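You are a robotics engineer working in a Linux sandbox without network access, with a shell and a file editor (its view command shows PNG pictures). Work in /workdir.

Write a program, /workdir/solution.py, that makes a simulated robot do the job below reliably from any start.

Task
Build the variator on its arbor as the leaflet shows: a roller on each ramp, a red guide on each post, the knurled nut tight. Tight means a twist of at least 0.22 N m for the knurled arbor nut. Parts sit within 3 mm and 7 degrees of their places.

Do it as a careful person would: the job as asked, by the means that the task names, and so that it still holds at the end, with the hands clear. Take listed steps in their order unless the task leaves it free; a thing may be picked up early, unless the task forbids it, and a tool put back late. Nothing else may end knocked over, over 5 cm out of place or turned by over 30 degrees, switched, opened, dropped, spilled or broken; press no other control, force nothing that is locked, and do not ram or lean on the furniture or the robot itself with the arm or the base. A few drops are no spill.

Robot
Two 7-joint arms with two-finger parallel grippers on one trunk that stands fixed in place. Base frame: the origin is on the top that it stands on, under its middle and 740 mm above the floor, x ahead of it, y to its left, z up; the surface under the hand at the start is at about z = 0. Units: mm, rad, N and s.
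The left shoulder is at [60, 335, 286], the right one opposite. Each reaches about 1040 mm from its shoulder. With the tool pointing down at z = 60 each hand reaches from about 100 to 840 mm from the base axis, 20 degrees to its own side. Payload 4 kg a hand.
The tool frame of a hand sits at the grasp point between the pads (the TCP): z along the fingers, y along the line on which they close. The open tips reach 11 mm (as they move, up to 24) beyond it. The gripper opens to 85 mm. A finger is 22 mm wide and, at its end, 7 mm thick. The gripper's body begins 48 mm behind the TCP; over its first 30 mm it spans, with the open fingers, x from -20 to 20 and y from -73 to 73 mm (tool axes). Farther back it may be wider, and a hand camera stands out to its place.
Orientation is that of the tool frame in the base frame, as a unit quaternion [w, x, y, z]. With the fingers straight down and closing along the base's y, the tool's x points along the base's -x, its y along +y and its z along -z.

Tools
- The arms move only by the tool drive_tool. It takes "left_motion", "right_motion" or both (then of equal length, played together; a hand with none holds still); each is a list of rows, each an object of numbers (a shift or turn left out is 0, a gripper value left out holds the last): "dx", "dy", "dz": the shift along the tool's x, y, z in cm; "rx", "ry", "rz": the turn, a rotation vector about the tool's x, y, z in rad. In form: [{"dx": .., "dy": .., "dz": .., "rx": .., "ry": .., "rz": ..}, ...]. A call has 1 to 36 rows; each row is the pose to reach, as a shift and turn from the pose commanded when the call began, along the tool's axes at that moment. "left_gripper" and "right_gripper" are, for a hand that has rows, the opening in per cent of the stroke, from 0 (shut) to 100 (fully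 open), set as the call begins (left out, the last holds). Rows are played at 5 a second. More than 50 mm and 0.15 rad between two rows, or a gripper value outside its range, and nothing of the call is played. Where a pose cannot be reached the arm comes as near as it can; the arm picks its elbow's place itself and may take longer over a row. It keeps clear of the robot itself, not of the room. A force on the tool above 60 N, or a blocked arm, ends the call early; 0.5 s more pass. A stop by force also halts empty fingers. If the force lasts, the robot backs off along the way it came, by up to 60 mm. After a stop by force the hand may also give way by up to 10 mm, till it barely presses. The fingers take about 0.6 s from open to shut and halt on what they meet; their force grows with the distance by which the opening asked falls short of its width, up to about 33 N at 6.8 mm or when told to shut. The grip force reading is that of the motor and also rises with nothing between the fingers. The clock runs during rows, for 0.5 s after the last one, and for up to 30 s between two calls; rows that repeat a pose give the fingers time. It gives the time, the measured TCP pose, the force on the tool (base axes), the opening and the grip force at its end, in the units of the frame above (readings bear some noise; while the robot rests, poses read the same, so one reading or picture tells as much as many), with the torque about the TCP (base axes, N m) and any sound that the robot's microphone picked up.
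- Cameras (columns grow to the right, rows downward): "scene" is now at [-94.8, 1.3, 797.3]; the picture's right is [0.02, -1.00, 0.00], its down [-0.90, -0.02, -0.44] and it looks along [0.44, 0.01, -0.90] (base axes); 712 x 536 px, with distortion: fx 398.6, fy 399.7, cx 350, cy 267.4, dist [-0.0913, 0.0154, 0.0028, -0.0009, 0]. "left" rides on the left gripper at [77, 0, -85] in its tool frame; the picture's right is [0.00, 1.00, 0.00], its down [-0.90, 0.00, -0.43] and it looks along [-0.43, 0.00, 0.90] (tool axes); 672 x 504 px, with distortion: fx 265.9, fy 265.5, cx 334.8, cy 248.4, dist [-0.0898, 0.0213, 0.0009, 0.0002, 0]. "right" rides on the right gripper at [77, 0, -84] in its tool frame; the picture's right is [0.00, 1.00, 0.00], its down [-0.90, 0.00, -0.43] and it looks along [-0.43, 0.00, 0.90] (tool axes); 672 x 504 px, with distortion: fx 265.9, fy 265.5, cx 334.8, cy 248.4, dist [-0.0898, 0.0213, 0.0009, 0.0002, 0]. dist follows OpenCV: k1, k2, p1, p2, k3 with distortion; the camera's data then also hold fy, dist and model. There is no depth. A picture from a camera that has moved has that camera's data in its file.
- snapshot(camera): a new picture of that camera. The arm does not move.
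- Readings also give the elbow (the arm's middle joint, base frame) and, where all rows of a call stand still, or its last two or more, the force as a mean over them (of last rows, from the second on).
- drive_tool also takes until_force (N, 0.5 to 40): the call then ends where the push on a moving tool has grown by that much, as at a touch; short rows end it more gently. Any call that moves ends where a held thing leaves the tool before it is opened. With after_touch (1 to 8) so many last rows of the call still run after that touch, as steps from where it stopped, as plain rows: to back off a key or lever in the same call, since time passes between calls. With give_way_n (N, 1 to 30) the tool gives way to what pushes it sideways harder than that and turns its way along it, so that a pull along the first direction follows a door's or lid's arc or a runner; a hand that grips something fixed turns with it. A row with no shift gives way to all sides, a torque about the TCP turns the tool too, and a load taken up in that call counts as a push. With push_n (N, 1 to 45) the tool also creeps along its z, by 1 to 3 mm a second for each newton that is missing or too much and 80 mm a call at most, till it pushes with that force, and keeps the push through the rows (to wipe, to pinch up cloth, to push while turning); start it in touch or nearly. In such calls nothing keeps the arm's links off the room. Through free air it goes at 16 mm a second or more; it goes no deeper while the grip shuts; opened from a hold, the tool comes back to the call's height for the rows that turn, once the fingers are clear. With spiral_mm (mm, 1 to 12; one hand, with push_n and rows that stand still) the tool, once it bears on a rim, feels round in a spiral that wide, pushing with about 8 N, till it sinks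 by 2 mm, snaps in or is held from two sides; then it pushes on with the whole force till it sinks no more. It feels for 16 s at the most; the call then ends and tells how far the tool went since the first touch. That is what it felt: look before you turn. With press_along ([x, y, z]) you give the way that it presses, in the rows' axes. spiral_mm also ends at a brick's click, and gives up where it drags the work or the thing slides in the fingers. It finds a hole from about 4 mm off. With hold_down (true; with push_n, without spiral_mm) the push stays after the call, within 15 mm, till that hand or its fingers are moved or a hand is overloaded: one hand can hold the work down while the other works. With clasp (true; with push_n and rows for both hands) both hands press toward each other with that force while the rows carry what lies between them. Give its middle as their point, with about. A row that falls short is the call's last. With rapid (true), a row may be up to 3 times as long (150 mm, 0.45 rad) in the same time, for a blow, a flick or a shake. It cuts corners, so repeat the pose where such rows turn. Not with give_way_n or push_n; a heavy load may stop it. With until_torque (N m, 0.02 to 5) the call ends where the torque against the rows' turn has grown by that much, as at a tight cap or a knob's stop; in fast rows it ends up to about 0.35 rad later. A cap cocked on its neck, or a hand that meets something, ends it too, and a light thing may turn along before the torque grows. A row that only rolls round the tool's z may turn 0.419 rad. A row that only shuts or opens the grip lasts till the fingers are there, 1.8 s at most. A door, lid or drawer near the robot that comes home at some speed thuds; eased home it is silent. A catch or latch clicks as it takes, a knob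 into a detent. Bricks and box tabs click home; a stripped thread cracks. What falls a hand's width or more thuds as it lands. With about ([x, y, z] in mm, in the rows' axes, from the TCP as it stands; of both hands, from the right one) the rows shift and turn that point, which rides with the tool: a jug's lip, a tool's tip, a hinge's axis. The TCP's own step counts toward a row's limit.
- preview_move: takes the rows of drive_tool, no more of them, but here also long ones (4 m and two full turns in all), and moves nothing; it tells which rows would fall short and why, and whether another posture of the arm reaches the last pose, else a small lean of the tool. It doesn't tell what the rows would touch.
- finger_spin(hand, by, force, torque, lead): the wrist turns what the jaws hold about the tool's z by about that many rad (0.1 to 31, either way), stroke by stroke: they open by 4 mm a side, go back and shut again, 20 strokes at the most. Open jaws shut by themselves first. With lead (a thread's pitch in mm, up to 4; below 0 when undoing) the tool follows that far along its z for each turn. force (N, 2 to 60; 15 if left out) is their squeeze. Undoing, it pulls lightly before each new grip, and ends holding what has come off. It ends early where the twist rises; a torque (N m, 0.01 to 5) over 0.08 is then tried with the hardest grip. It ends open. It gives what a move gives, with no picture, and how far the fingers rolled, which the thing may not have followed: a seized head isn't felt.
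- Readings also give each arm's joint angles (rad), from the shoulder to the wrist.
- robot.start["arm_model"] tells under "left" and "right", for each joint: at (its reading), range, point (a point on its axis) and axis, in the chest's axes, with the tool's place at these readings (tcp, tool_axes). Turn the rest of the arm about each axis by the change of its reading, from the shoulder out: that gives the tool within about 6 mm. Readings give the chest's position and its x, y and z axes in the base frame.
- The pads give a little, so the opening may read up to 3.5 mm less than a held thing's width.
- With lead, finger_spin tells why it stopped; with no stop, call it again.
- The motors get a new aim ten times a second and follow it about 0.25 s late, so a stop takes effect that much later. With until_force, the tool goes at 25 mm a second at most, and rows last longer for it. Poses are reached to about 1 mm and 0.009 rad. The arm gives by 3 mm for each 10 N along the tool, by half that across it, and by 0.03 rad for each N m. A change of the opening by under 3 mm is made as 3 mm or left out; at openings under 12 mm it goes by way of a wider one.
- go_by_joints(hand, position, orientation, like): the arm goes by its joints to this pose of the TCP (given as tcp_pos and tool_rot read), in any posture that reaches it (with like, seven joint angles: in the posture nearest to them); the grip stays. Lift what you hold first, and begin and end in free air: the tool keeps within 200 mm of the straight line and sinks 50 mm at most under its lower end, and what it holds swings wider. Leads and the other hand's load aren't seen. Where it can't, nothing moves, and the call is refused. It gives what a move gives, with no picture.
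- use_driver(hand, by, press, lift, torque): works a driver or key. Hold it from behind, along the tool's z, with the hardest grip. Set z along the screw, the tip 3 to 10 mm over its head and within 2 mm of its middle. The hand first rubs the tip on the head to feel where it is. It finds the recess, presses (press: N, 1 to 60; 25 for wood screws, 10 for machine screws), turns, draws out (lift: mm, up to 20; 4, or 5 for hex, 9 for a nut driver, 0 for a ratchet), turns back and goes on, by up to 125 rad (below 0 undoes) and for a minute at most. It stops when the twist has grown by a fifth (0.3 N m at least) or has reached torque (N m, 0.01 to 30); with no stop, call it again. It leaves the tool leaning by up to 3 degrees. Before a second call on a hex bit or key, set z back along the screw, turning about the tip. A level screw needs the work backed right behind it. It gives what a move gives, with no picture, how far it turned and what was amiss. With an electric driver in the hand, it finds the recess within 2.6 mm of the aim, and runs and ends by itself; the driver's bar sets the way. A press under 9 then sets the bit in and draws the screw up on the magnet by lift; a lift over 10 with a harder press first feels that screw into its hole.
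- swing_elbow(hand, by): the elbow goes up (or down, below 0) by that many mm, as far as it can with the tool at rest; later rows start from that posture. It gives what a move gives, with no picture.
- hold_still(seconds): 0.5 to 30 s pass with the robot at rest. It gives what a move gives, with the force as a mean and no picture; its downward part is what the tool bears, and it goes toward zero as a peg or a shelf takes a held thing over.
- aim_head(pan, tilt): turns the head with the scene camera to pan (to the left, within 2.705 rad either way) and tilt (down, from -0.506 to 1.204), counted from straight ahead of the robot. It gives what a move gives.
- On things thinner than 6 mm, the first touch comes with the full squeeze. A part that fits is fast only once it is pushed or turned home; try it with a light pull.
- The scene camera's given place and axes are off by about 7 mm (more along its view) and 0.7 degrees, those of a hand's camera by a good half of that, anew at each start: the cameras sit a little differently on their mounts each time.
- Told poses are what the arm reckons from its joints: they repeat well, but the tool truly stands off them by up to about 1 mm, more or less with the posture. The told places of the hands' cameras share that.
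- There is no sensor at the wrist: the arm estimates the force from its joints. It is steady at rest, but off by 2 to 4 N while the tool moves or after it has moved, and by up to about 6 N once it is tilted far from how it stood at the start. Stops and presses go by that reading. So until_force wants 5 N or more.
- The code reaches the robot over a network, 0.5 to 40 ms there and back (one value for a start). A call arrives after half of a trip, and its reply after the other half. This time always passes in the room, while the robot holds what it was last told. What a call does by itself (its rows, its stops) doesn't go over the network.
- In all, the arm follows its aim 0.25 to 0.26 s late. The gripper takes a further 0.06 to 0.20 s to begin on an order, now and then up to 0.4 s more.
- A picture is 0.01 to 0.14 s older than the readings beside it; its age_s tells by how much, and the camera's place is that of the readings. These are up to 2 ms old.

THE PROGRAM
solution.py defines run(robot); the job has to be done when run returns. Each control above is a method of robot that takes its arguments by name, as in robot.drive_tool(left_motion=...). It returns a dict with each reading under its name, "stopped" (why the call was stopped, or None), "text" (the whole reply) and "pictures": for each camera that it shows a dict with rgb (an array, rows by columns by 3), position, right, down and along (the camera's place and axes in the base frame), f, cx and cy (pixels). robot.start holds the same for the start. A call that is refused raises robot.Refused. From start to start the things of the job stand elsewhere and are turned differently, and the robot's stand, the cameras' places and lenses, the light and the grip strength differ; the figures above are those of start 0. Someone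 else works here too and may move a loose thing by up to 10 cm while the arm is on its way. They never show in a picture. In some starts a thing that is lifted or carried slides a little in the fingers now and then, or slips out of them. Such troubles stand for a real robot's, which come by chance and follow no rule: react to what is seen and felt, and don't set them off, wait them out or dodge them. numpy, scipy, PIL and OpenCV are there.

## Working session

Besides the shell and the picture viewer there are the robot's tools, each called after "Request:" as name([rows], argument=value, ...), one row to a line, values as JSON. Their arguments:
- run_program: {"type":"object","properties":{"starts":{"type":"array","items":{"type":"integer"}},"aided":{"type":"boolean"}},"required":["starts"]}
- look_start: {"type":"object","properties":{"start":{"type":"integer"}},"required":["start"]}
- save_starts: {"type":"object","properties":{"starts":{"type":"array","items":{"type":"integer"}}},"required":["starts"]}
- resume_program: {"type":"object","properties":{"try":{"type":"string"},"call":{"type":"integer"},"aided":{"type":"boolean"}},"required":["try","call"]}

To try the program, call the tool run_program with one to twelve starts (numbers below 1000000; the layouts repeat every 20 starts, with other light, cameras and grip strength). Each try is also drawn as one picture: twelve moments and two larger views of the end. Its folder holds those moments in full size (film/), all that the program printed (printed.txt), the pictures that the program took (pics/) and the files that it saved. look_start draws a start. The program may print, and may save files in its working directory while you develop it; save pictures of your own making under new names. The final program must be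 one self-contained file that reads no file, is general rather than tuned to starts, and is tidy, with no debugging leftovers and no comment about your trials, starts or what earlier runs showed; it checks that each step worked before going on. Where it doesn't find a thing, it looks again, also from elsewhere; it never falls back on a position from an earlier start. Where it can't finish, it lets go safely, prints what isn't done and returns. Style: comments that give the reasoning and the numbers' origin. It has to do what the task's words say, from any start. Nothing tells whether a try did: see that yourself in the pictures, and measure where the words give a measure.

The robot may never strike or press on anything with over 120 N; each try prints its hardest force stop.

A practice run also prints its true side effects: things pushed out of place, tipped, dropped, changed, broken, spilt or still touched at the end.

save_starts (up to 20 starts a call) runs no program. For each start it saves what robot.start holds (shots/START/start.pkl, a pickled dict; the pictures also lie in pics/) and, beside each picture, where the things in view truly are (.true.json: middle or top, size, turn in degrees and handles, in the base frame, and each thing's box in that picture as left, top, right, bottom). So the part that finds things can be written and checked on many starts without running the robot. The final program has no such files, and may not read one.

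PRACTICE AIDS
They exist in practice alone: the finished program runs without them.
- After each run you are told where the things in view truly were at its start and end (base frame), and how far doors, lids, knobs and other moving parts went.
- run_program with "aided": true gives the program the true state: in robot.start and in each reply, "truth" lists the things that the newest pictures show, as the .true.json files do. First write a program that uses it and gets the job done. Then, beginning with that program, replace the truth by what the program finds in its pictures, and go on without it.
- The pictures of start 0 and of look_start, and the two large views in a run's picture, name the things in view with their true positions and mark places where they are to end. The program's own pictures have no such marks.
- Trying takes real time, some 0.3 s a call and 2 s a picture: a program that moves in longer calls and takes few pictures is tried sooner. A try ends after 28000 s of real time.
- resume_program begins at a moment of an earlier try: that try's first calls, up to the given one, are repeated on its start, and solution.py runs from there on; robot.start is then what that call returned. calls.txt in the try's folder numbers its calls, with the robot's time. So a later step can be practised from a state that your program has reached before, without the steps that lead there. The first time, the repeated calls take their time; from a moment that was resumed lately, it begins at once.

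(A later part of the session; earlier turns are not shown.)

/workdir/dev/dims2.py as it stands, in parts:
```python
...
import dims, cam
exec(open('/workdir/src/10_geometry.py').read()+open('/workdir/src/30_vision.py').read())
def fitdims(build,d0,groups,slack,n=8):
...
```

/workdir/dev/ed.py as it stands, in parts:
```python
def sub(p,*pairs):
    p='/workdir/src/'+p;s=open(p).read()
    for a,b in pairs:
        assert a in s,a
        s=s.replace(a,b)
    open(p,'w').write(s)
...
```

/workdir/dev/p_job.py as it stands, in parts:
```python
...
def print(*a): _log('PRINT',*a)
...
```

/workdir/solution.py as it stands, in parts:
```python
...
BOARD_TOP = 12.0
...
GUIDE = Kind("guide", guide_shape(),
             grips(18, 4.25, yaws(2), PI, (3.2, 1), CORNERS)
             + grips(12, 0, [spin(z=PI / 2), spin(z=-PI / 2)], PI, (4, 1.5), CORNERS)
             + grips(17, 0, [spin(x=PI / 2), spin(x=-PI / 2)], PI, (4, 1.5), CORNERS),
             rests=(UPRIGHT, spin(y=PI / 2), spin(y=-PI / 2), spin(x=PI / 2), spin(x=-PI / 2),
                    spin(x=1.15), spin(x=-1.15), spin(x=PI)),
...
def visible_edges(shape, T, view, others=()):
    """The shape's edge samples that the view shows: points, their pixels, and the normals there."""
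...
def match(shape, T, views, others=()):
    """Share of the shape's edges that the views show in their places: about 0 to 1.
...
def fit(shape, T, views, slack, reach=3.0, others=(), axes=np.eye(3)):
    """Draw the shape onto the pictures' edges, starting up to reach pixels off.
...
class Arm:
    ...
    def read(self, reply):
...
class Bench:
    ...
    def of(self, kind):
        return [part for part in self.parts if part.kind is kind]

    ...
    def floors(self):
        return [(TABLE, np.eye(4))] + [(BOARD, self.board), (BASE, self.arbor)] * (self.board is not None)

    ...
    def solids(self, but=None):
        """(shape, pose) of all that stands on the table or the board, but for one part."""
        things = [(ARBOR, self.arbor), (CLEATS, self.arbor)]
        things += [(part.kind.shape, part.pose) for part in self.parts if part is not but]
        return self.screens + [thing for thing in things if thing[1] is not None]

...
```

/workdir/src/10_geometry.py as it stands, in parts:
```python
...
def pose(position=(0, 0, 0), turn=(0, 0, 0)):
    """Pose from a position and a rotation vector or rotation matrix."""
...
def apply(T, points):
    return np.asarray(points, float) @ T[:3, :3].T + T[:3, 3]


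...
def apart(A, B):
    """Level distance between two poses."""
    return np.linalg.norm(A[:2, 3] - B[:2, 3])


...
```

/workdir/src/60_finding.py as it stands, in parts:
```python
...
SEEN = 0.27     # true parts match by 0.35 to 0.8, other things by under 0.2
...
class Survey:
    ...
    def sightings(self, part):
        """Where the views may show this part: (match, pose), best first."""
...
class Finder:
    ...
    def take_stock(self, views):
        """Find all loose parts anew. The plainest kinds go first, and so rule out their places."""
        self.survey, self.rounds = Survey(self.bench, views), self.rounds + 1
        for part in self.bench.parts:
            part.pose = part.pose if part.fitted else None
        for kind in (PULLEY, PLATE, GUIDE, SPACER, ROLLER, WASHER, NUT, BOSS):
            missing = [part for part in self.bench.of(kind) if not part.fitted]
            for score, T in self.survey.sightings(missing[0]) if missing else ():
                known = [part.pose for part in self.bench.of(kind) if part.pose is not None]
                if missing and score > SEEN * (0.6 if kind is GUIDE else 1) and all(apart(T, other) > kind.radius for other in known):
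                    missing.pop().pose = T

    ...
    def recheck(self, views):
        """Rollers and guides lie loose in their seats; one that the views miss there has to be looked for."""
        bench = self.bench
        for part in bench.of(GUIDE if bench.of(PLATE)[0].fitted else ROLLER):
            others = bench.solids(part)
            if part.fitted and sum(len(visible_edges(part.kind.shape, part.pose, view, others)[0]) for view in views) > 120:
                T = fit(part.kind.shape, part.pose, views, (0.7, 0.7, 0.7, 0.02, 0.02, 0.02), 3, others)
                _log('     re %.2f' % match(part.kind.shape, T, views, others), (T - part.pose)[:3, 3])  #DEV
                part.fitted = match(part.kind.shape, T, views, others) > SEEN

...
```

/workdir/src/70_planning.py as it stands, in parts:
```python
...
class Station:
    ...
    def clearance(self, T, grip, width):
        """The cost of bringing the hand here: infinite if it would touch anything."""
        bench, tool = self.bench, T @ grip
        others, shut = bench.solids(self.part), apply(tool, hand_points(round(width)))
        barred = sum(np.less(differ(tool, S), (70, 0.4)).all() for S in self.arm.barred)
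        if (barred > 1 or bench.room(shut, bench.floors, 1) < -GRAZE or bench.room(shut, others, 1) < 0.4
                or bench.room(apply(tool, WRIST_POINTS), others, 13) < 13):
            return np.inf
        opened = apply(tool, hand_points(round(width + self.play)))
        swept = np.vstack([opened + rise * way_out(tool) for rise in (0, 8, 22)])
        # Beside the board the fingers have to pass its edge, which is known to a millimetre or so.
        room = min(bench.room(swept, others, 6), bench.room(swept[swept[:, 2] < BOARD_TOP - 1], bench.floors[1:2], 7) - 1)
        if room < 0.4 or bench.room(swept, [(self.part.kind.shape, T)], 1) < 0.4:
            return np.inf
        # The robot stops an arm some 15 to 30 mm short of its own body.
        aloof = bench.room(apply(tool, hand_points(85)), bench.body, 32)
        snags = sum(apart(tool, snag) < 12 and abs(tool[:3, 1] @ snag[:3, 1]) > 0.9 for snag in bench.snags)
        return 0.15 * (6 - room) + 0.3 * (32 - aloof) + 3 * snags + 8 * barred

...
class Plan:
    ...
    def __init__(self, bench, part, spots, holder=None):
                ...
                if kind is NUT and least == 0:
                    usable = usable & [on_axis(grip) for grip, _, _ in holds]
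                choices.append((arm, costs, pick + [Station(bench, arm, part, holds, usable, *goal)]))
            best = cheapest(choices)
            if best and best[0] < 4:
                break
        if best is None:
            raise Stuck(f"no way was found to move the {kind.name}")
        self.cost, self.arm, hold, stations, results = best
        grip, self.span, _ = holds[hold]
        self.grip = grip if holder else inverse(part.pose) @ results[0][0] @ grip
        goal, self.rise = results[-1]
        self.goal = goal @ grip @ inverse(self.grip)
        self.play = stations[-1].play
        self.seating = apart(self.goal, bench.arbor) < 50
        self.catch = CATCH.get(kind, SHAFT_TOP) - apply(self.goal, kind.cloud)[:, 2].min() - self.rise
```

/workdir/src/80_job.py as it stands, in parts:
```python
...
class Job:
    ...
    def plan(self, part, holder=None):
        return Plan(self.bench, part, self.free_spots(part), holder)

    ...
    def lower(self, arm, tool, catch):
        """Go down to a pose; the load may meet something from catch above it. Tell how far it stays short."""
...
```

```bash
cd /workdir; cat -n src/80_job.py
```

```text
     1	
     2	
     3	# ---------------------------------------------------------------- the job
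     4	
     5	# Outward and sideways offsets of the aim, for further tries at a seat with half a millimetre of play.
     6	NUDGES = [(0, 0), (0, 0), (0, 0.7), (0, -0.7), (0.8, 0), (-0.8, 0), (0.8, 1.2), (0.8, -1.2)]
     7	
     8	PITCH = 1.25        # of the arbor's thread
     9	TIGHT = 0.22        # N m, as the task asks; the nut is drawn up to twice that if the grip allows
    10	DOUBT = 0.06        # N m by which the arm's reading of a twist scatters
    11	HEAD_AIMS = [(0.0, 1.1), (0.3, 1.0), (-0.3, 1.0), (0.0, 0.8)]      # pan and tilt; the first shows the whole table
    12	
    13	
    14	class Job:
    15	    def __init__(self, robot):
    16	        self.robot, self.bench = robot, Bench(robot)
    17	        self.finder = Finder(self.bench)
    18	        self.spots = []         # bare places to set parts down
    19	
    20	    def get_bearings(self):
    21	        """Find the arbor and the leaflet, measure the cameras' mounts and look for all parts."""
    22	        bench = self.bench
    23	        for arm in bench.arms:
    24	            bench.park(arm)
    25	        for pan, tilt in HEAD_AIMS:
    26	            self.robot.aim_head(pan=pan, tilt=tilt)
    27	            view = View(self.robot.snapshot(camera="scene")["pictures"]["scene"])
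    28	            arbor = find_arbor(view)
    29	            if arbor is not None:
    30	                break
    31	        else:
    32	            raise Miss("the arbor was not found")
    33	        leaflet = find_leaflet(view, arbor)
    34	        bench.arbor, bench.board, bench.leaflet = arbor, arbor, arbor @ leaflet
    35	        views = []
    36	        for arm in bench.arms[::-1]:
    37	            calibrate(bench, arm)
    38	            bench.board, bench.leaflet = bench.arbor, bench.arbor @ leaflet
    39	            _log(arm.name, 'fix', arm.fix[:3, 3], rotvec(arm.fix) * 100, 'arbor', bench.arbor[:3, 3], heading(bench.arbor[:3, 0]) * 100, 'leaflet', bench.leaflet[:3, 3], heading(bench.leaflet[:3, 0]) * 100)  #DEV
    40	            views += self.finder.overview(arm)
    41	        self.finder.take_stock(views)
    42	        self.spots = self.finder.survey.bare_spots
    43	        return True
    44	
    45	    def free_spots(self, part):
    46	        """The bare places that no other part has come near since."""
    47	        need, others = max(30, part.kind.radius + 10), self.bench.solids(part)
    48	        return [spot for spot in self.spots if self.bench.room(spot + grid([0], [0], [10, 60]), others, need) >= need]
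    49	
    50	    def plan(self, part, holder=None):
    51	        return Plan(self.bench, part, self.free_spots(part), holder)
    52	
    53	    # -- one move of a part
    54	
    55	    def grasp(self, part, arm, grip, span):
    56	        """Bring open fingers down round a part and shut them."""
    57	        bench, kind = self.bench, part.kind
    58	        tool = part.pose @ grip
    59	        above = pose(32 * way_out(tool))
    60	        bench.travel(arm, above @ tool, span + PICK_PLAY)
    61	        if not arm.allowed([blend(above @ tool, tool, share) for share in (0.5, 1)]):
    62	            arm.barred.append(tool)
    63	            raise Miss(f"the {arm.name} arm cannot get down to the {kind.name} that way")
    64	        # The last look before the grip is taken in the same posture, so the arm's own errors drop out.
    65	        view, others = arm.look(), bench.solids(part)
    66	        T = fit(kind.shape, part.pose, [view], (1, 1, 0, 0, 0, 0.04), 4, others)
    67	        score = match(kind.shape, T, [view], others)
    68	        _log('  hover', T[:3, 3] - part.pose[:3, 3], 'score %.2f' % score)  #DEV
    69	        if score < 0.7 * SEEN:
    70	            bench.snags.append(tool)
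    71	            raise Miss(f"the {kind.name} is no longer seen where it was")
    72	        part.pose, tool = T, T @ grip
    73	        arm.move(blend(tool, above @ tool, 0.75), pace=0.2)
    74	        # Far out, the arm may stay short without any touch; a second approach takes that out.
    75	        for _ in range(2):
    76	            touched = arm.feel(tool, way_out(tool), 10, 4)
    77	            short = (arm.tcp[:3, 3] - tool[:3, 3]) @ way_out(tool) > 1.5
    78	            if touched or not short:
    79	                break
    80	        if short:
    81	            bench.snags.append(tool)
    82	            raise Miss(f"the fingers met something beside the {kind.name}")
    83	        # The pads will centre the part and square it up; along them it stays as it stands.
    84	        arm.jaws(0)
    85	        off = inverse(tool) @ arm.tcp
    86	        _log('  grip', arm.tcp[:3, 3] - tool[:3, 3], 'width', arm.width, span, arm.force)  #DEV
    87	        arm.grip, arm.span = grip @ shift(off[0, 3], 0, off[2, 3]), span
    88	        if not arm.holding():
    89	            bench.snags.append(tool)
    90	            raise Miss(f"the jaws shut to {arm.width:.0f} mm on the {kind.name}")
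    91	
    92	    def lift(self, arm):
    93	        """Raise the load clear of its neighbours and, if it is on the shaft, of that."""
    94	        T, height = arm.aim @ inverse(arm.grip), 30
    95	        if apart(T, self.bench.arbor) < 12:
    96	            height = max(height, SHAFT_TOP + 6 - apply(T, arm.load.kind.cloud)[:, 2].min())
    97	        arm.move(shift(z=height) @ arm.aim, pace=0.15)
    98	
    99	    def release(self, arm, play, height=30):
   100	        arm.load = None
   101	        arm.jaws(arm.span + play)
   102	        arm.move(pose(height * way_out(arm.aim)) @ arm.aim, pace=0.2)
   103	
   104	    def check_load(self, arm, view):
   105	        """Look how the part sits in the fingers, where it may have slid."""
   106	        kind = arm.load.kind
   107	        arm.check_grip()
   108	        held, axes, has_slid = arm.tcp @ inverse(arm.grip), arm.tcp[:3, :3], False
   109	        T = fit(kind.shape, held, [view], (0.4, 0.25, 0.25, 0.004, 0.01, 0.01), 3, axes=axes)
   110	        score = match(kind.shape, T, [view])
   111	        # Between the pads it can slide in their plane and turn about the line of the grip.
   112	        pads = arm.tcp @ shift(z=fingertip(arm.span) - 3)
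   113	        poses = [pads @ spin(y=turn) @ inverse(pads) @ held for turn in steps(0.6, 0.06)]
   114	        for _, S in search(kind.shape, poses, grid(steps(1.5, 0.75), [0], steps(9, 0.75)) @ axes.T, [view], 0.8)[:3]:
   115	            S = fit(kind.shape, S, [view], (0.5, 0.25, 1.5, 0.004, 0.06, 0.01), 2, axes=axes)
   116	            slid = match(kind.shape, S, [view])
   117	            # A shift along the line of sight hardly shows, and a small part can be fitted wrongly that way.
   118	            shown = view.project(apply(nearest_twin(kind, T, S), kind.cloud)) - view.project(apply(T, kind.cloud))
   119	            if np.linalg.norm(shown, axis=1).mean() < 2.5:
   120	                continue
   121	            if slid > score:  #DEV
   122	                _log('     alt %.2f' % slid, (inverse(arm.tcp) @ S - inverse(arm.grip))[:3, 3], axes.T @ rotvec(S @ inverse(held)) * 100)  #DEV
   123	            # One view of so few edges allows chance matches of up to 0.35.
   124	            if slid > max(1.2 * score + 0.05, 0.42):
   125	                T, score, has_slid = S, (slid - 0.05) / 1.2, True
   126	        _log('  load %.2f' % score, (inverse(arm.tcp) @ T - inverse(arm.grip))[:3, 3], axes.T @ rotvec(T @ inverse(held)) * 100, 'w', arm.width)  #DEV
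   127	        _held(arm)  #DEV
   128	        arm.grip, arm.load.pose = inverse(T) @ arm.tcp, T
   129	        if has_slid:
   130	            raise Miss(f"the {kind.name} has slid in the fingers")
   131	
   132	    def check_arbor(self, arm, view):
   133	        """Measure the arbor, and the pulley and the plate on it, from where the arm now stands."""
   134	        bench = self.bench
   135	        shape, known = (PULLEY.shape, bench.of(PULLEY)[0].pose) if arm.load.kind is ROLLER else (ARBOR, bench.arbor)
   136	        moved = seen_beside(bench, shape, known, view)
   137	        _log('  stack', moved[:3, 3])  #DEV
   138	        bench.arbor = moved @ bench.arbor
   139	        for part in bench.parts:
   140	            if part.fitted:
   141	                part.pose = moved @ part.pose
   142	        track_stack(bench, [view])
   143	
   144	    def aim_at(self, arm, plan):
   145	        """Look at the load and its goal, and give the tool's pose for letting go."""
   146	        def seat():
   147	            return min(free_seats(self.bench, part.kind), key=lambda S: apart(S, plan.goal))
   148	
   149	        part, view = arm.load, arm.look()
   150	        self.check_load(arm, view)
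   151	        if plan.seating:
   152	            before = seat()
   153	            self.check_arbor(arm, view)
   154	            plan.goal = seat() @ inverse(before) @ plan.goal
   155	        return shift(z=plan.rise) @ nearest_twin(part.kind, part.pose, plan.goal) @ arm.grip
   156	
   157	    def lower(self, arm, tool, catch):
   158	        """Go down to a pose; the load may meet something from catch above it. Tell how far it stays short."""
   159	        height = arm.aim[2, 3] - tool[2, 3]
   160	        arm.move(shift(z=max(height - 2, catch + 3)) @ tool, pace=0.2)
   161	        if height > catch + 7:
   162	            arm.feel(shift(z=catch + 3) @ tool, UP, 12, 4)
   163	        _log('  pause', arm.tcp[:3, 3] - tool[:3, 3])  #DEV
   164	        # A millimetre more than needed makes sure that the part bears, or that its bevel guides it in.
   165	        touched = arm.feel(shift(z=-1.2) @ tool, UP, 12, np.clip(catch / 4, 2, 4))
   166	        _log('  down', touched, arm.tcp[:3, 3] - tool[:3, 3], arm.force)  #DEV
   167	        return arm.tcp[2, 3] - tool[2, 3]
   168	
   169	    def insert(self, arm, plan, tool):
   170	        """Bring the load down into its seat."""
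   171	        kind = arm.load.kind
   172	        if kind in STACK:
   173	            # The shaft stands firm, so a part that catches on it can feel its way round.
   174	            if self.lower(arm, tool, plan.catch) < 3:
   175	                return
   176	            for _ in range(3):
   177	                arm.look()  #DEV
   178	                arm.read(self.robot.drive_tool(**arm.rows([arm.aim]), push_n=10, spiral_mm=3,
   179	                                               press_along=(-arm.aim[2, :3]).tolist()))
   180	                _log('  spiral', arm.tcp[:3, 3] - tool[:3, 3], arm.force)  #DEV
   181	                # No step on the shaft is so near to a seat: the rest is what it has slid down in the fingers.
   182	                if arm.tcp[2, 3] - tool[2, 3] < 6:
   183	                    return
   184	        else:
   185	            # The pulley would only be dragged round by that, so the part is lifted and aimed anew.
   186	            for outward, sideways in NUDGES:
   187	                radial = spin(z=heading((plan.goal - self.bench.arbor)[:3, 3]))
   188	                if self.lower(arm, pose(apply(radial, (outward, sideways, 0))) @ tool, plan.catch) < min(3, 0.35 * plan.catch):
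   189	                    return
   190	                arm.look()  #DEV
   191	                arm.move(shift(z=plan.catch + 10) @ tool, pace=0.2)
   192	                tool = self.aim_at(arm, plan)
   193	        raise Miss(f"the {kind.name} did not go into its seat")
   194	
   195	    def put(self, arm, plan):
   196	        part = arm.load
   197	        foot = apply(plan.goal, part.kind.cloud)[:, 2].min()
   198	        height = SHAFT_TOP + 12 - foot if plan.seating else 25
   199	        self.bench.travel(arm, shift(z=height) @ plan.goal @ arm.grip)
   200	        tool = self.aim_at(arm, plan)
   201	        _log('  put', 'seat' if plan.seating else 'stage', (tool @ inverse(arm.grip))[:3, 3], 'rise', plan.rise, 'lean %.2f' % slant(-tool[:3, 2]))  #DEV
   202	        if not plan.seating:
   203	            if self.lower(arm, shift(z=0.9) @ tool, 2) > 3:
   204	                self.spots = [spot for spot in self.spots if apart(pose(spot), plan.goal) > 20]
   205	                raise Miss(f"something is in the way where the {part.kind.name} was to be set down")
   206	            part.staged += 1
   207	        elif part.kind is NUT:
   208	            # The nut comes to rest on the thread about 8 mm above its seat.
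   209	            arm.move(shift(z=arm.aim[2, 3] - tool[2, 3] - 3) @ tool, pace=0.2)
   210	            arm.feel(tool, UP, 6, 1.5)
   211	            _log('  nut down', arm.tcp[:3, 3] - tool[:3, 3], arm.force)  #DEV
   212	            return self.run_down(arm, part)
   213	        else:
   214	            self.insert(arm, plan, tool)
   215	        arm.look()  #DEV
   216	        part.pose = shift(z=-plan.rise) @ tool @ inverse(arm.grip)
   217	        self.release(arm, plan.play, max(height, 25))
   218	
   219	    # -- the nut
   220	
   221	    def run_down(self, arm, nut):
   222	        """Spin the nut down its thread and tighten it. Whether it is home then is seen afterwards."""
   223	        arm.load = None
   224	        # The hand follows the thread's lead, also if the nut does not, so it stops just under the seat.
   225	        while (arm.tcp @ inverse(arm.grip))[2, 3] > STACK[NUT] - 1.5:
   226	            height = arm.tcp[2, 3]
   227	            reply = arm.read(self.robot.finger_spin(hand=arm.name, by=12.5, lead=PITCH, torque=TIGHT))
   228	            _log('  spin', (arm.tcp @ inverse(arm.grip))[:3, 3], arm.force, arm.width, {k: v for k, v in reply.items() if k in ('stopped', 'fingers rolled', 'strokes')})  #DEV
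   229	            if reply["stopped"] or arm.tcp[2, 3] > height - 0.5:
   230	                break
   231	        nut.pose = self.bench.arbor @ shift(z=max(STACK[NUT], (arm.tcp @ inverse(arm.grip))[2, 3]))
   232	        nut.tight = self.tighten(arm) > TIGHT + DOUBT
   233	        self.release(arm, 10)
   234	
   235	    def tighten(self, arm):
   236	        """Turn the nut on in small steps with the hardest grip, and give the twist that it has borne.
   237	
   238	        A stroke back can drag the nut loose by some degrees, so the last turn is made here, one way only."""
   239	        def turn():
   240	            if arm.drive([arm.aim @ spin(z=0.03)] * 3, free=False) or differ(arm.tcp, start)[0] > 4:
   241	                raise Miss("the hand strayed from the nut")
   242	            _nut(arm)  #DEV
   243	            return -arm.moment @ arm.tcp[:3, 2]
   244	
   245	        start, roll = arm.aim, arm.posture[5]
   246	        arm.follow(lambda share: start @ spin(z=-share * roll))     # back to the middle of the wrist's range
   247	        idle = np.mean([turn() for _ in range(4)])      # what the arm reads with open jaws
   248	        arm.jaws(0)
   249	        twists, borne = [0.0], 0.0
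   250	        # The pads bite and slip by turns, every 30 degrees of the knurl; 40 steps give them two bites.
   251	        while len(twists) <= 40 and borne < 2 * TIGHT:
   252	            twists.append(turn() - idle)
   253	            borne = max(borne, np.mean(twists[-2:]))
   254	        _log('  twist %.2f' % borne, 'idle %.2f' % idle, np.array(twists))  #DEV
   255	        return borne
   256	
   257	    def work_nut(self, nut):
   258	        """The nut is on the shaft but not home and tight: turn it on, or back it off to start it anew."""
   259	        arm, *hold = reach_for(self.bench, nut, [hold for hold in NUT.holds if on_axis(hold[0])], 0.2, PICK_PLAY)
   260	        self.grasp(nut, arm, *hold)
   261	        if not nut.tight:
   262	            return self.run_down(arm, nut)
   263	        nut.tight = False
   264	        # Each call raises it by two turns, as far as the thread's start, 8 mm above the seat.
   265	        for _ in range(int(np.ceil((STACK[NUT] + 7.5 - nut.pose[2, 3]) / (2 * PITCH)))):
   266	            arm.read(self.robot.finger_spin(hand=arm.name, by=-4 * PI, lead=-PITCH, force=60))
   267	        nut.pose = self.bench.arbor @ shift(z=STACK[NUT] + 8)
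   268	        self.release(arm, 10)
   269	
   270	    # -- putting things right
   271	
   272	    def shove(self, part):
   273	        """Where the fingers have no room round a part, push it aside a little."""
   274	        arm, grip, _ = reach_for(self.bench, part, shoves(self.bench, part), 0.6, 0)
   275	        tool = part.pose @ grip
   276	        way = unit((part.pose[:3, 3] - apply(tool, (0, 0, fingertip(0)))) * (1, 1, 0))
   277	        part.shoved.append(way)
   278	        self.bench.travel(arm, shift(z=25) @ tool, 0)
   279	        arm.move(shift(z=10) @ tool, pace=0.2)
   280	        if not arm.feel(tool, UP, 8, 2):
   281	            arm.feel(pose(SHOVE * way) @ tool, -way, 8, 1.5)
   282	        _log('  shove', way, arm.tcp[:3, 3] - tool[:3, 3], arm.force)  #DEV
   283	        arm.move(shift(z=30) @ arm.aim, pace=0.2)
   284	
   285	    def set_down(self):
   286	        """Put what a hand holds on a bare spot, with the fingers straight down, however it sits in them."""
   287	        bench, arm = self.bench, self.bench.active
   288	        if not (arm and arm.load):
   289	            return True
   290	        part, tools = arm.load, [arm.facing(spot) for spot in self.free_spots(arm.load)]
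   291	        points = np.vstack([apply(inverse(arm.grip), part.kind.cloud), hand_points(round(arm.span))])
   292	        tools = [T @ shift(z=-points[:, 2].max()) for T in tools]
   293	        tools = [T for T in tools if arm.strain(T[None])[0] < 2 and bench.freedom(arm, shift(z=20) @ T, arm.span) > 18]
   294	        if not tools:
   295	            raise Miss(f"no place was found for the {part.kind.name}")
   296	        tool = min(tools, key=lambda T: apart(T, arm.aim))
   297	        self.spots = [spot for spot in self.spots if apart(pose(spot), tool) > 1]       # another one next time
   298	        bench.travel(arm, shift(z=25) @ tool)
   299	        arm.feel(shift(z=-2) @ tool, UP, 8, 3)
   300	        part.pose = arm.tcp @ inverse(arm.grip)
   301	        self.release(arm, PICK_PLAY)
   302	        return True
   303	
   304	    def square_up(self):
   305	        """The guides lock the plate to the pulley, so both can be turned to the leaflet's bearing by the hub."""
   306	        bench, plate = self.bench, self.bench.of(PLATE)[0]
   307	        turn = wrap(heading(bench.arbor[:3, 0]) - heading(plate.pose[:3, 0]), 2 * PI / 3)
   308	        if abs(turn) < 0.06:        # half of the 7 degrees allowed
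   309	            return True
   310	        _log('  square up %.1f' % np.degrees(turn))  #DEV
   311	        arm, *hold = reach_for(bench, plate, PLATE.holds, 0.3, PICK_PLAY)
   312	        self.grasp(plate, arm, *hold)
   313	        moved = bench.arbor @ spin(z=turn) @ inverse(bench.arbor)
   314	        arm.move(moved @ arm.aim, pace=0.2)
   315	        for part in bench.parts:
   316	            if part.fitted:
   317	                part.pose = moved @ part.pose
   318	        self.release(arm, PICK_PLAY)
   319	        views = self.finder.close_ups(apply(plate.pose, PLATE.middle), plate)
   320	        track_stack(bench, views)
   321	        self.finder.recheck(views)
   322	        return False
   323	
   324	    def recover(self):
   325	        """After a miss: note a lost part, loosen empty jaws, and draw the hand up out of the work."""
   326	        bench, arm = self.bench, self.bench.active
   327	        if arm is None:
   328	            return
   329	        if arm.load and not arm.holding():
   330	            part, arm.load = arm.load, None
   331	            under = (arm.tcp @ inverse(arm.grip))[:3, 3]
   332	            part.pose = part.kind.lying(part.kind.rests[0], [*under[:2], bench.floor(under[None])[0]])
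   333	        with suppress(Miss, self.robot.Refused):
   334	            if not arm.load:
   335	                arm.jaws(arm.width + 3)
   336	            if bench.freedom(arm, arm.aim, arm.width) < 12:
   337	                arm.move(pose(40 * way_out(arm.aim)) @ arm.aim, pace=0.2)
   338	
   339	    # -- the whole
   340	
   341	    def note_if_seated(self, part):
   342	        """Mark a part as fitted if it was seen well within the 3 mm and 7 degrees of a free seat."""
   343	        kind = part.kind
   344	        for seat in free_seats(self.bench, kind):
   345	            seat = nearest_twin(kind, part.pose, seat @ shift(-1.3 * (kind is ROLLER)))
   346	            way, angle = differ(part.pose, seat)
   347	            if way < 10:  #DEV
   348	                _log('  seat off', part.pose[:3, 3] - seat[:3, 3], 'angle %.1f' % np.degrees(angle))  #DEV
   349	            if way < 2.3 and angle < 0.1 and (part.tight or kind is not NUT):
   350	                turn = heading((part.pose @ inverse(seat))[:3, 0]) * (kind in (PULLEY, PLATE))
   351	                part.pose, part.fitted = seat @ spin(z=turn), True
   352	        return part.fitted
   353	
   354	    def advance(self, part):
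   355	        """Look where a part is, and take it one move nearer to its seat."""
   356	        bench, plan = self.bench, None
   357	        if not (bench.active and bench.active.load):
   358	            self.finder.locate(part)
   359	            _found(part)  #DEV
   360	            if self.note_if_seated(part):
   361	                return
   362	            if part.kind is NUT and apart(part.pose, bench.arbor) < 4 and slant(part.pose[:3, 2]) < 0.2:
   363	                return self.work_nut(part)
   364	            try:
   365	                plan = self.plan(part)
   366	            except Stuck as stuck:
   367	                print(f"{stuck}; pushing it aside")
   368	                return self.shove(part)
   369	            _log('  plan', plan.arm.name, 'cost %.1f' % plan.cost, 'span', plan.span, 'seat' if plan.seating else 'stage', 'rise', plan.rise, 'lean %.2f' % slant(-(part.pose @ plan.grip)[:3, 2]), inverse(plan.grip)[:3, 3])  #DEV
   370	            self.grasp(part, plan.arm, plan.grip, plan.span)
   371	            plan.arm.load = part
   372	            self.lift(plan.arm)
   373	            _held(plan.arm)  #DEV
   374	        arm = bench.active
   375	        try:
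   376	            # A seat is so narrow that the hold counts as it really turned out.
   377	            plan = plan if plan and not plan.seating else self.plan(part, arm)
   378	        except Stuck as stuck:
   379	            print(f"{stuck}; setting it down")
   380	            self.set_down()
   381	        else:
   382	            self.put(arm, plan)
   383	
   384	    def persist(self, step, tries):
   385	        """Repeat a step until it tells that it is done."""
   386	        for _ in range(tries):
   387	            try:
   388	                if step():
   389	                    return True
   390	            except (Miss, self.robot.Refused) as miss:
   391	                print(miss)
   392	                self.recover()
   393	        return False
   394	
   395	    def fit_part(self, part):
   396	        for arm in self.bench.arms:
   397	            arm.barred.clear()
   398	        for _ in range(2):
   399	            # Turning a guide over takes up to three moves; the rest is for slips and misses.
   400	            if self.persist(lambda: self.advance(part) or part.fitted, 10):
   401	                return True
   402	            if self.persist(self.set_down, 2):
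   403	                part.pose = None        # what was taken for it may be something else, so the search begins anew
   404	        return False
   405	
   406	    def build(self):
   407	        """Fit the parts in the leaflet's order. One that is later missed in its seat comes up again."""
   408	        bench = self.bench
   409	        for _ in range(2 * len(bench.parts)):
   410	            _checkpoint(self)  #DEV
   411	            part = next((part for part in bench.parts if not part.fitted), None)
   412	            if part is None:
   413	                return
   414	            if part.kind is WASHER:
   415	                self.persist(self.square_up, 3)
   416	            if not self.fit_part(part):
   417	                return
   418	
   419	    def clear_hands(self):
   420	        if self.bench.active:
   421	            self.bench.park(self.bench.active)
   422	        return True
   423	
   424	
   425	def run(robot):
   426	    job = Job(robot)
   427	    if job.persist(job.get_bearings, 3):
   428	        job.build()
   429	    job.persist(job.set_down, 4)
   430	    job.persist(job.clear_hands, 3)
   431	    undone = [part.kind.name for part in job.bench.parts if not part.fitted]
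   432	    print("Not fitted: " + ", ".join(undone) if undone else "The variator is built and its nut is tight.")
```

```bash
cd /workdir; cp -r src /tmp/src_028; cat dev/ed.py; python - <<'EOF'
exec(open('/workdir/dev/ed.py').read())
sub('src/60_finding.py',
("""            for score, T in self.survey.sightings(missing[0]) if missing else ():
                known = [part.pose for part in self.bench.of(kind) if part.pose is not None]
                if missing and score > SEEN * (0.6 if kind is GUIDE else 1) and all(apart(T, other) > kind.radius for other in known):
""","""            least = SEEN * (0.6 if kind is GUIDE else 1)        # nothing else is so red, so a poor match will do
            for score, T in self.survey.sightings(missing[0]) if missing else ():
                known = [part.pose for part in self.bench.of(kind) if part.pose is not None]
                if missing and score > least and all(apart(T, other) > kind.radius for other in known):
"""),
("""            others = bench.solids(part)
            if part.fitted and sum(len(visible_edges(part.kind.shape, part.pose, view, others)[0]) for view in views) > 120:
                T = fit(part.kind.shape, part.pose, views, (0.7, 0.7, 0.7, 0.02, 0.02, 0.02), 3, others)
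""","""            shape, others = part.kind.shape, bench.solids(part)
            if part.fitted and sum(len(visible_edges(shape, part.pose, view, others)[0]) for view in views) > 120:
                T = fit(shape, part.pose, views, (0.7, 0.7, 0.7, 0.02, 0.02, 0.02), 3, others)
"""),
("part.fitted = match(part.kind.shape, T, views, others) > SEEN","part.fitted = match(shape, T, views, others) > SEEN"))
sub('src/70_planning.py',
("""        room = min(bench.room(swept, others, 6), bench.room(swept[swept[:, 2] < BOARD_TOP - 1], bench.floors[1:2], 7) - 1)
""","""        low = swept[swept[:, 2] < BOARD_TOP - 1]
        room = min(bench.room(swept, others, 6), bench.room(low, bench.floors[1:2], 7) - 1)
"""),
("""        self.cost, self.arm, hold, stations, results = best
""","""        _, self.arm, hold, stations, results = best
        self.cost = best[0]  #DEV
"""))
sub('src/80_job.py',
("""                if self.lower(arm, pose(apply(radial, (outward, sideways, 0))) @ tool, plan.catch) < min(3, 0.35 * plan.catch):
""","""                nudge = pose(apply(radial, (outward, sideways, 0)))
                if self.lower(arm, nudge @ tool, plan.catch) < min(3, 0.35 * plan.catch):
"""))
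s=open('/workdir/src/10_geometry.py').read()
head='''"""Builds the variator on its arbor: spacer, boss, pulley, six rollers, ramp plate, three guides, washer, nut.

Every thing has a model of edges and solids. The edges are matched to the pictures to find it, and the solids
serve to plan holds and ways that touch nothing else. Each part goes round one loop until it is seen in its
seat: look where it is, plan a move, grip, look how it sits in the fingers, put it down by feel, look again.
So a part that has been shifted, has slid or has fallen is simply found anew, and taken from there.
"""

'''
open('/workdir/src/10_geometry.py','w').write(head+s)
EOF
python build.py; awk 'length>120{print FILENAME": "FNR": "length}' solution.py; python /tmp/names.py | grep -v "unused local"; grep -n "_log\|_truth\|_held\|_found\|_nut(arm\|_checkpoint\|DEV" solution.py; grep -n -i "poke\|drag\|trial\|run \|runs\|start " solution.py | grep "#\|\"\"\""
```

```text
def sub(p,*pairs):
    p='/workdir/src/'+p;s=open(p).read()
    for a,b in pairs:
        assert a in s,a
        s=s.replace(a,b)
    open(p,'w').write(s)
def between(p,a,b,new):
    p='/workdir/src/'+p;s=open(p).read()
    i=s.index(a);j=s.index(b,i) if b else len(s)
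    open(p,'w').write(s[:i]+new+s[j:])
2001 lines
solution.py: 1261: 134
solution.py: 1298: 124
solution.py: 1439: 122
solution.py: 1772: 127
unused globals {'run'}
attrs set never read {'cost'}
methods never used {'__init__'}
attrs read never set ['CELL', 'CHOICE', 'Refused', 'aim_head', 'as_matrix', 'as_rotvec', 'cholesky', 'clear', 'drive_tool', 'extend', 'finger_spin', 'from_matrix', 'from_quat', 'get', 'index', 'inv', 'items', 'join', 'pop', 'preview_move', 'snapshot', 'start', 'svd', 'values', 'vertices', 'x']
long lines 4
525:        """High where edges run in many directions, as on any part; straight edges and wood grain cancel."""
550:    """How well the picture's edges at (n, m, 2) pixels run across the m normals: -1 to 1."""
1769:            # The pulley would only be dragged round by that, so the part is lifted and aimed anew.
1817:        A stroke back can drag the nut loose by some degrees, so the last turn is made here, one way only."""
1824:        arm.follow(lambda share: start @ spin(z=-share * roll))     # back to the middle of the wrist's range
1835:        """The nut is on the shaft but not home and tight: turn it on, or back it off to start it anew."""Traceback (most recent call last):
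  File "<stdin>", line 2, in <module>
  File "<string>", line 2, in sub
FileNotFoundError: [Errno 2] No such file or directory: '/workdir/src/src/60_finding.py'
```

```bash
cd /workdir; python - <<'EOF'
exec(open('/workdir/dev/ed.py').read())
sub('60_finding.py',
("""            for score, T in self.survey.sightings(missing[0]) if missing else ():
                known = [part.pose for part in self.bench.of(kind) if part.pose is not None]
                if missing and score > SEEN * (0.6 if kind is GUIDE else 1) and all(apart(T, other) > kind.radius for other in known):
""","""            least = SEEN * (0.6 if kind is GUIDE else 1)        # nothing else is so red, so a poor match will do
            for score, T in self.survey.sightings(missing[0]) if missing else ():
                known = [part.pose for part in self.bench.of(kind) if part.pose is not None]
                if missing and score > least and all(apart(T, other) > kind.radius for other in known):
"""),
("""            others = bench.solids(part)
            if part.fitted and sum(len(visible_edges(part.kind.shape, part.pose, view, others)[0]) for view in views) > 120:
                T = fit(part.kind.shape, part.pose, views, (0.7, 0.7, 0.7, 0.02, 0.02, 0.02), 3, others)
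""","""            shape, others = part.kind.shape, bench.solids(part)
            if part.fitted and sum(len(visible_edges(shape, part.pose, view, others)[0]) for view in views) > 120:
                T = fit(shape, part.pose, views, (0.7, 0.7, 0.7, 0.02, 0.02, 0.02), 3, others)
"""),
("part.fitted = match(part.kind.shape, T, views, others) > SEEN","part.fitted = match(shape, T, views, others) > SEEN"))
sub('70_planning.py',
("""        room = min(bench.room(swept, others, 6), bench.room(swept[swept[:, 2] < BOARD_TOP - 1], bench.floors[1:2], 7) - 1)
""","""        low = swept[swept[:, 2] < BOARD_TOP - 1]
        room = min(bench.room(swept, others, 6), bench.room(low, bench.floors[1:2], 7) - 1)
"""),
("""        self.cost, self.arm, hold, stations, results = best
""","""        _, self.arm, hold, stations, results = best
        self.cost = best[0]  #DEV
"""))
sub('80_job.py',
("""                if self.lower(arm, pose(apply(radial, (outward, sideways, 0))) @ tool, plan.catch) < min(3, 0.35 * plan.catch):
""","""                nudge = pose(apply(radial, (outward, sideways, 0)))
                if self.lower(arm, nudge @ tool, plan.catch) < min(3, 0.35 * plan.catch):
"""))
s=open('/workdir/src/10_geometry.py').read()
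if s.startswith('"""'): s=s[s.index('"""',3)+3:].lstrip('\n')
head='''"""Builds the variator on its arbor: spacer, boss, pulley, six rollers, ramp plate, three guides, washer, nut.

Every thing has a model of edges and solids. The edges are matched to the pictures to find it, and the solids
serve to plan holds and ways that touch nothing else. Each part goes round one loop until it is seen in its
seat: look where it is, plan a move, grip, look how it sits in the fingers, put it down by feel, look again.
So a part that has been shifted, has slid or has fallen is simply found anew, and taken from there.
"""

'''
open('/workdir/src/10_geometry.py','w').write(head+s)
EOF
python build.py; awk 'length>120{print FILENAME": "FNR": "length}' solution.py; python /tmp/names.py | grep -v "unused local"; head -20 solution.py; python -c "
import importlib.util,time
t=time.time()
sp=importlib.util.spec_from_file_location('s','/workdir/solution.py');m=importlib.util.module_from_spec(sp);sp.loader.exec_module(m);print(time.time()-t)"; cat /tmp/rp.py
```

```text
2012 lines
unused globals {'run'}
attrs set never read set()
methods never used {'__init__'}
attrs read never set ['CELL', 'CHOICE', 'Refused', 'aim_head', 'as_matrix', 'as_rotvec', 'cholesky', 'clear', 'drive_tool', 'extend', 'finger_spin', 'from_matrix', 'from_quat', 'get', 'index', 'inv', 'items', 'join', 'pop', 'preview_move', 'snapshot', 'start', 'svd', 'values', 'vertices', 'x']
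long lines 0
"""Builds the variator on its arbor: spacer, boss, pulley, six rollers, ramp plate, three guides, washer, nut.

Every thing has a model of edges and solids. The edges are matched to the pictures to find it, and the solids
serve to plan holds and ways that touch nothing else. Each part goes round one loop until it is seen in its
seat: look where it is, plan a move, grip, look how it sits in the fingers, put it down by feel, look again.
So a part that has been shifted, has slid or has fallen is simply found anew, and taken from there.
"""

from contextlib import suppress
from functools import cached_property, lru_cache
from itertools import product

import cv2
import numpy as np
from scipy.linalg import eigvalsh
from scipy.ndimage import maximum_filter
from scipy.optimize import least_squares
from scipy.spatial import ConvexHull
from scipy.spatial.transform import Rotation

0.5762476921081543
exec(open('/workdir/dev/lib.py').read())
_truth=lambda *a:'';_held=_found=_nut=_after=lambda *a:None;_restore=lambda j:False
_checkpoint=lambda j:print('CHECK',sum(p.fitted for p in j.bench.parts),R.n,flush=True)
_log=lambda *a:None
R=Replay('runs/'+sys.argv[1])
try: run(R)
except End: print('end at',R.n,len(R.R))
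```

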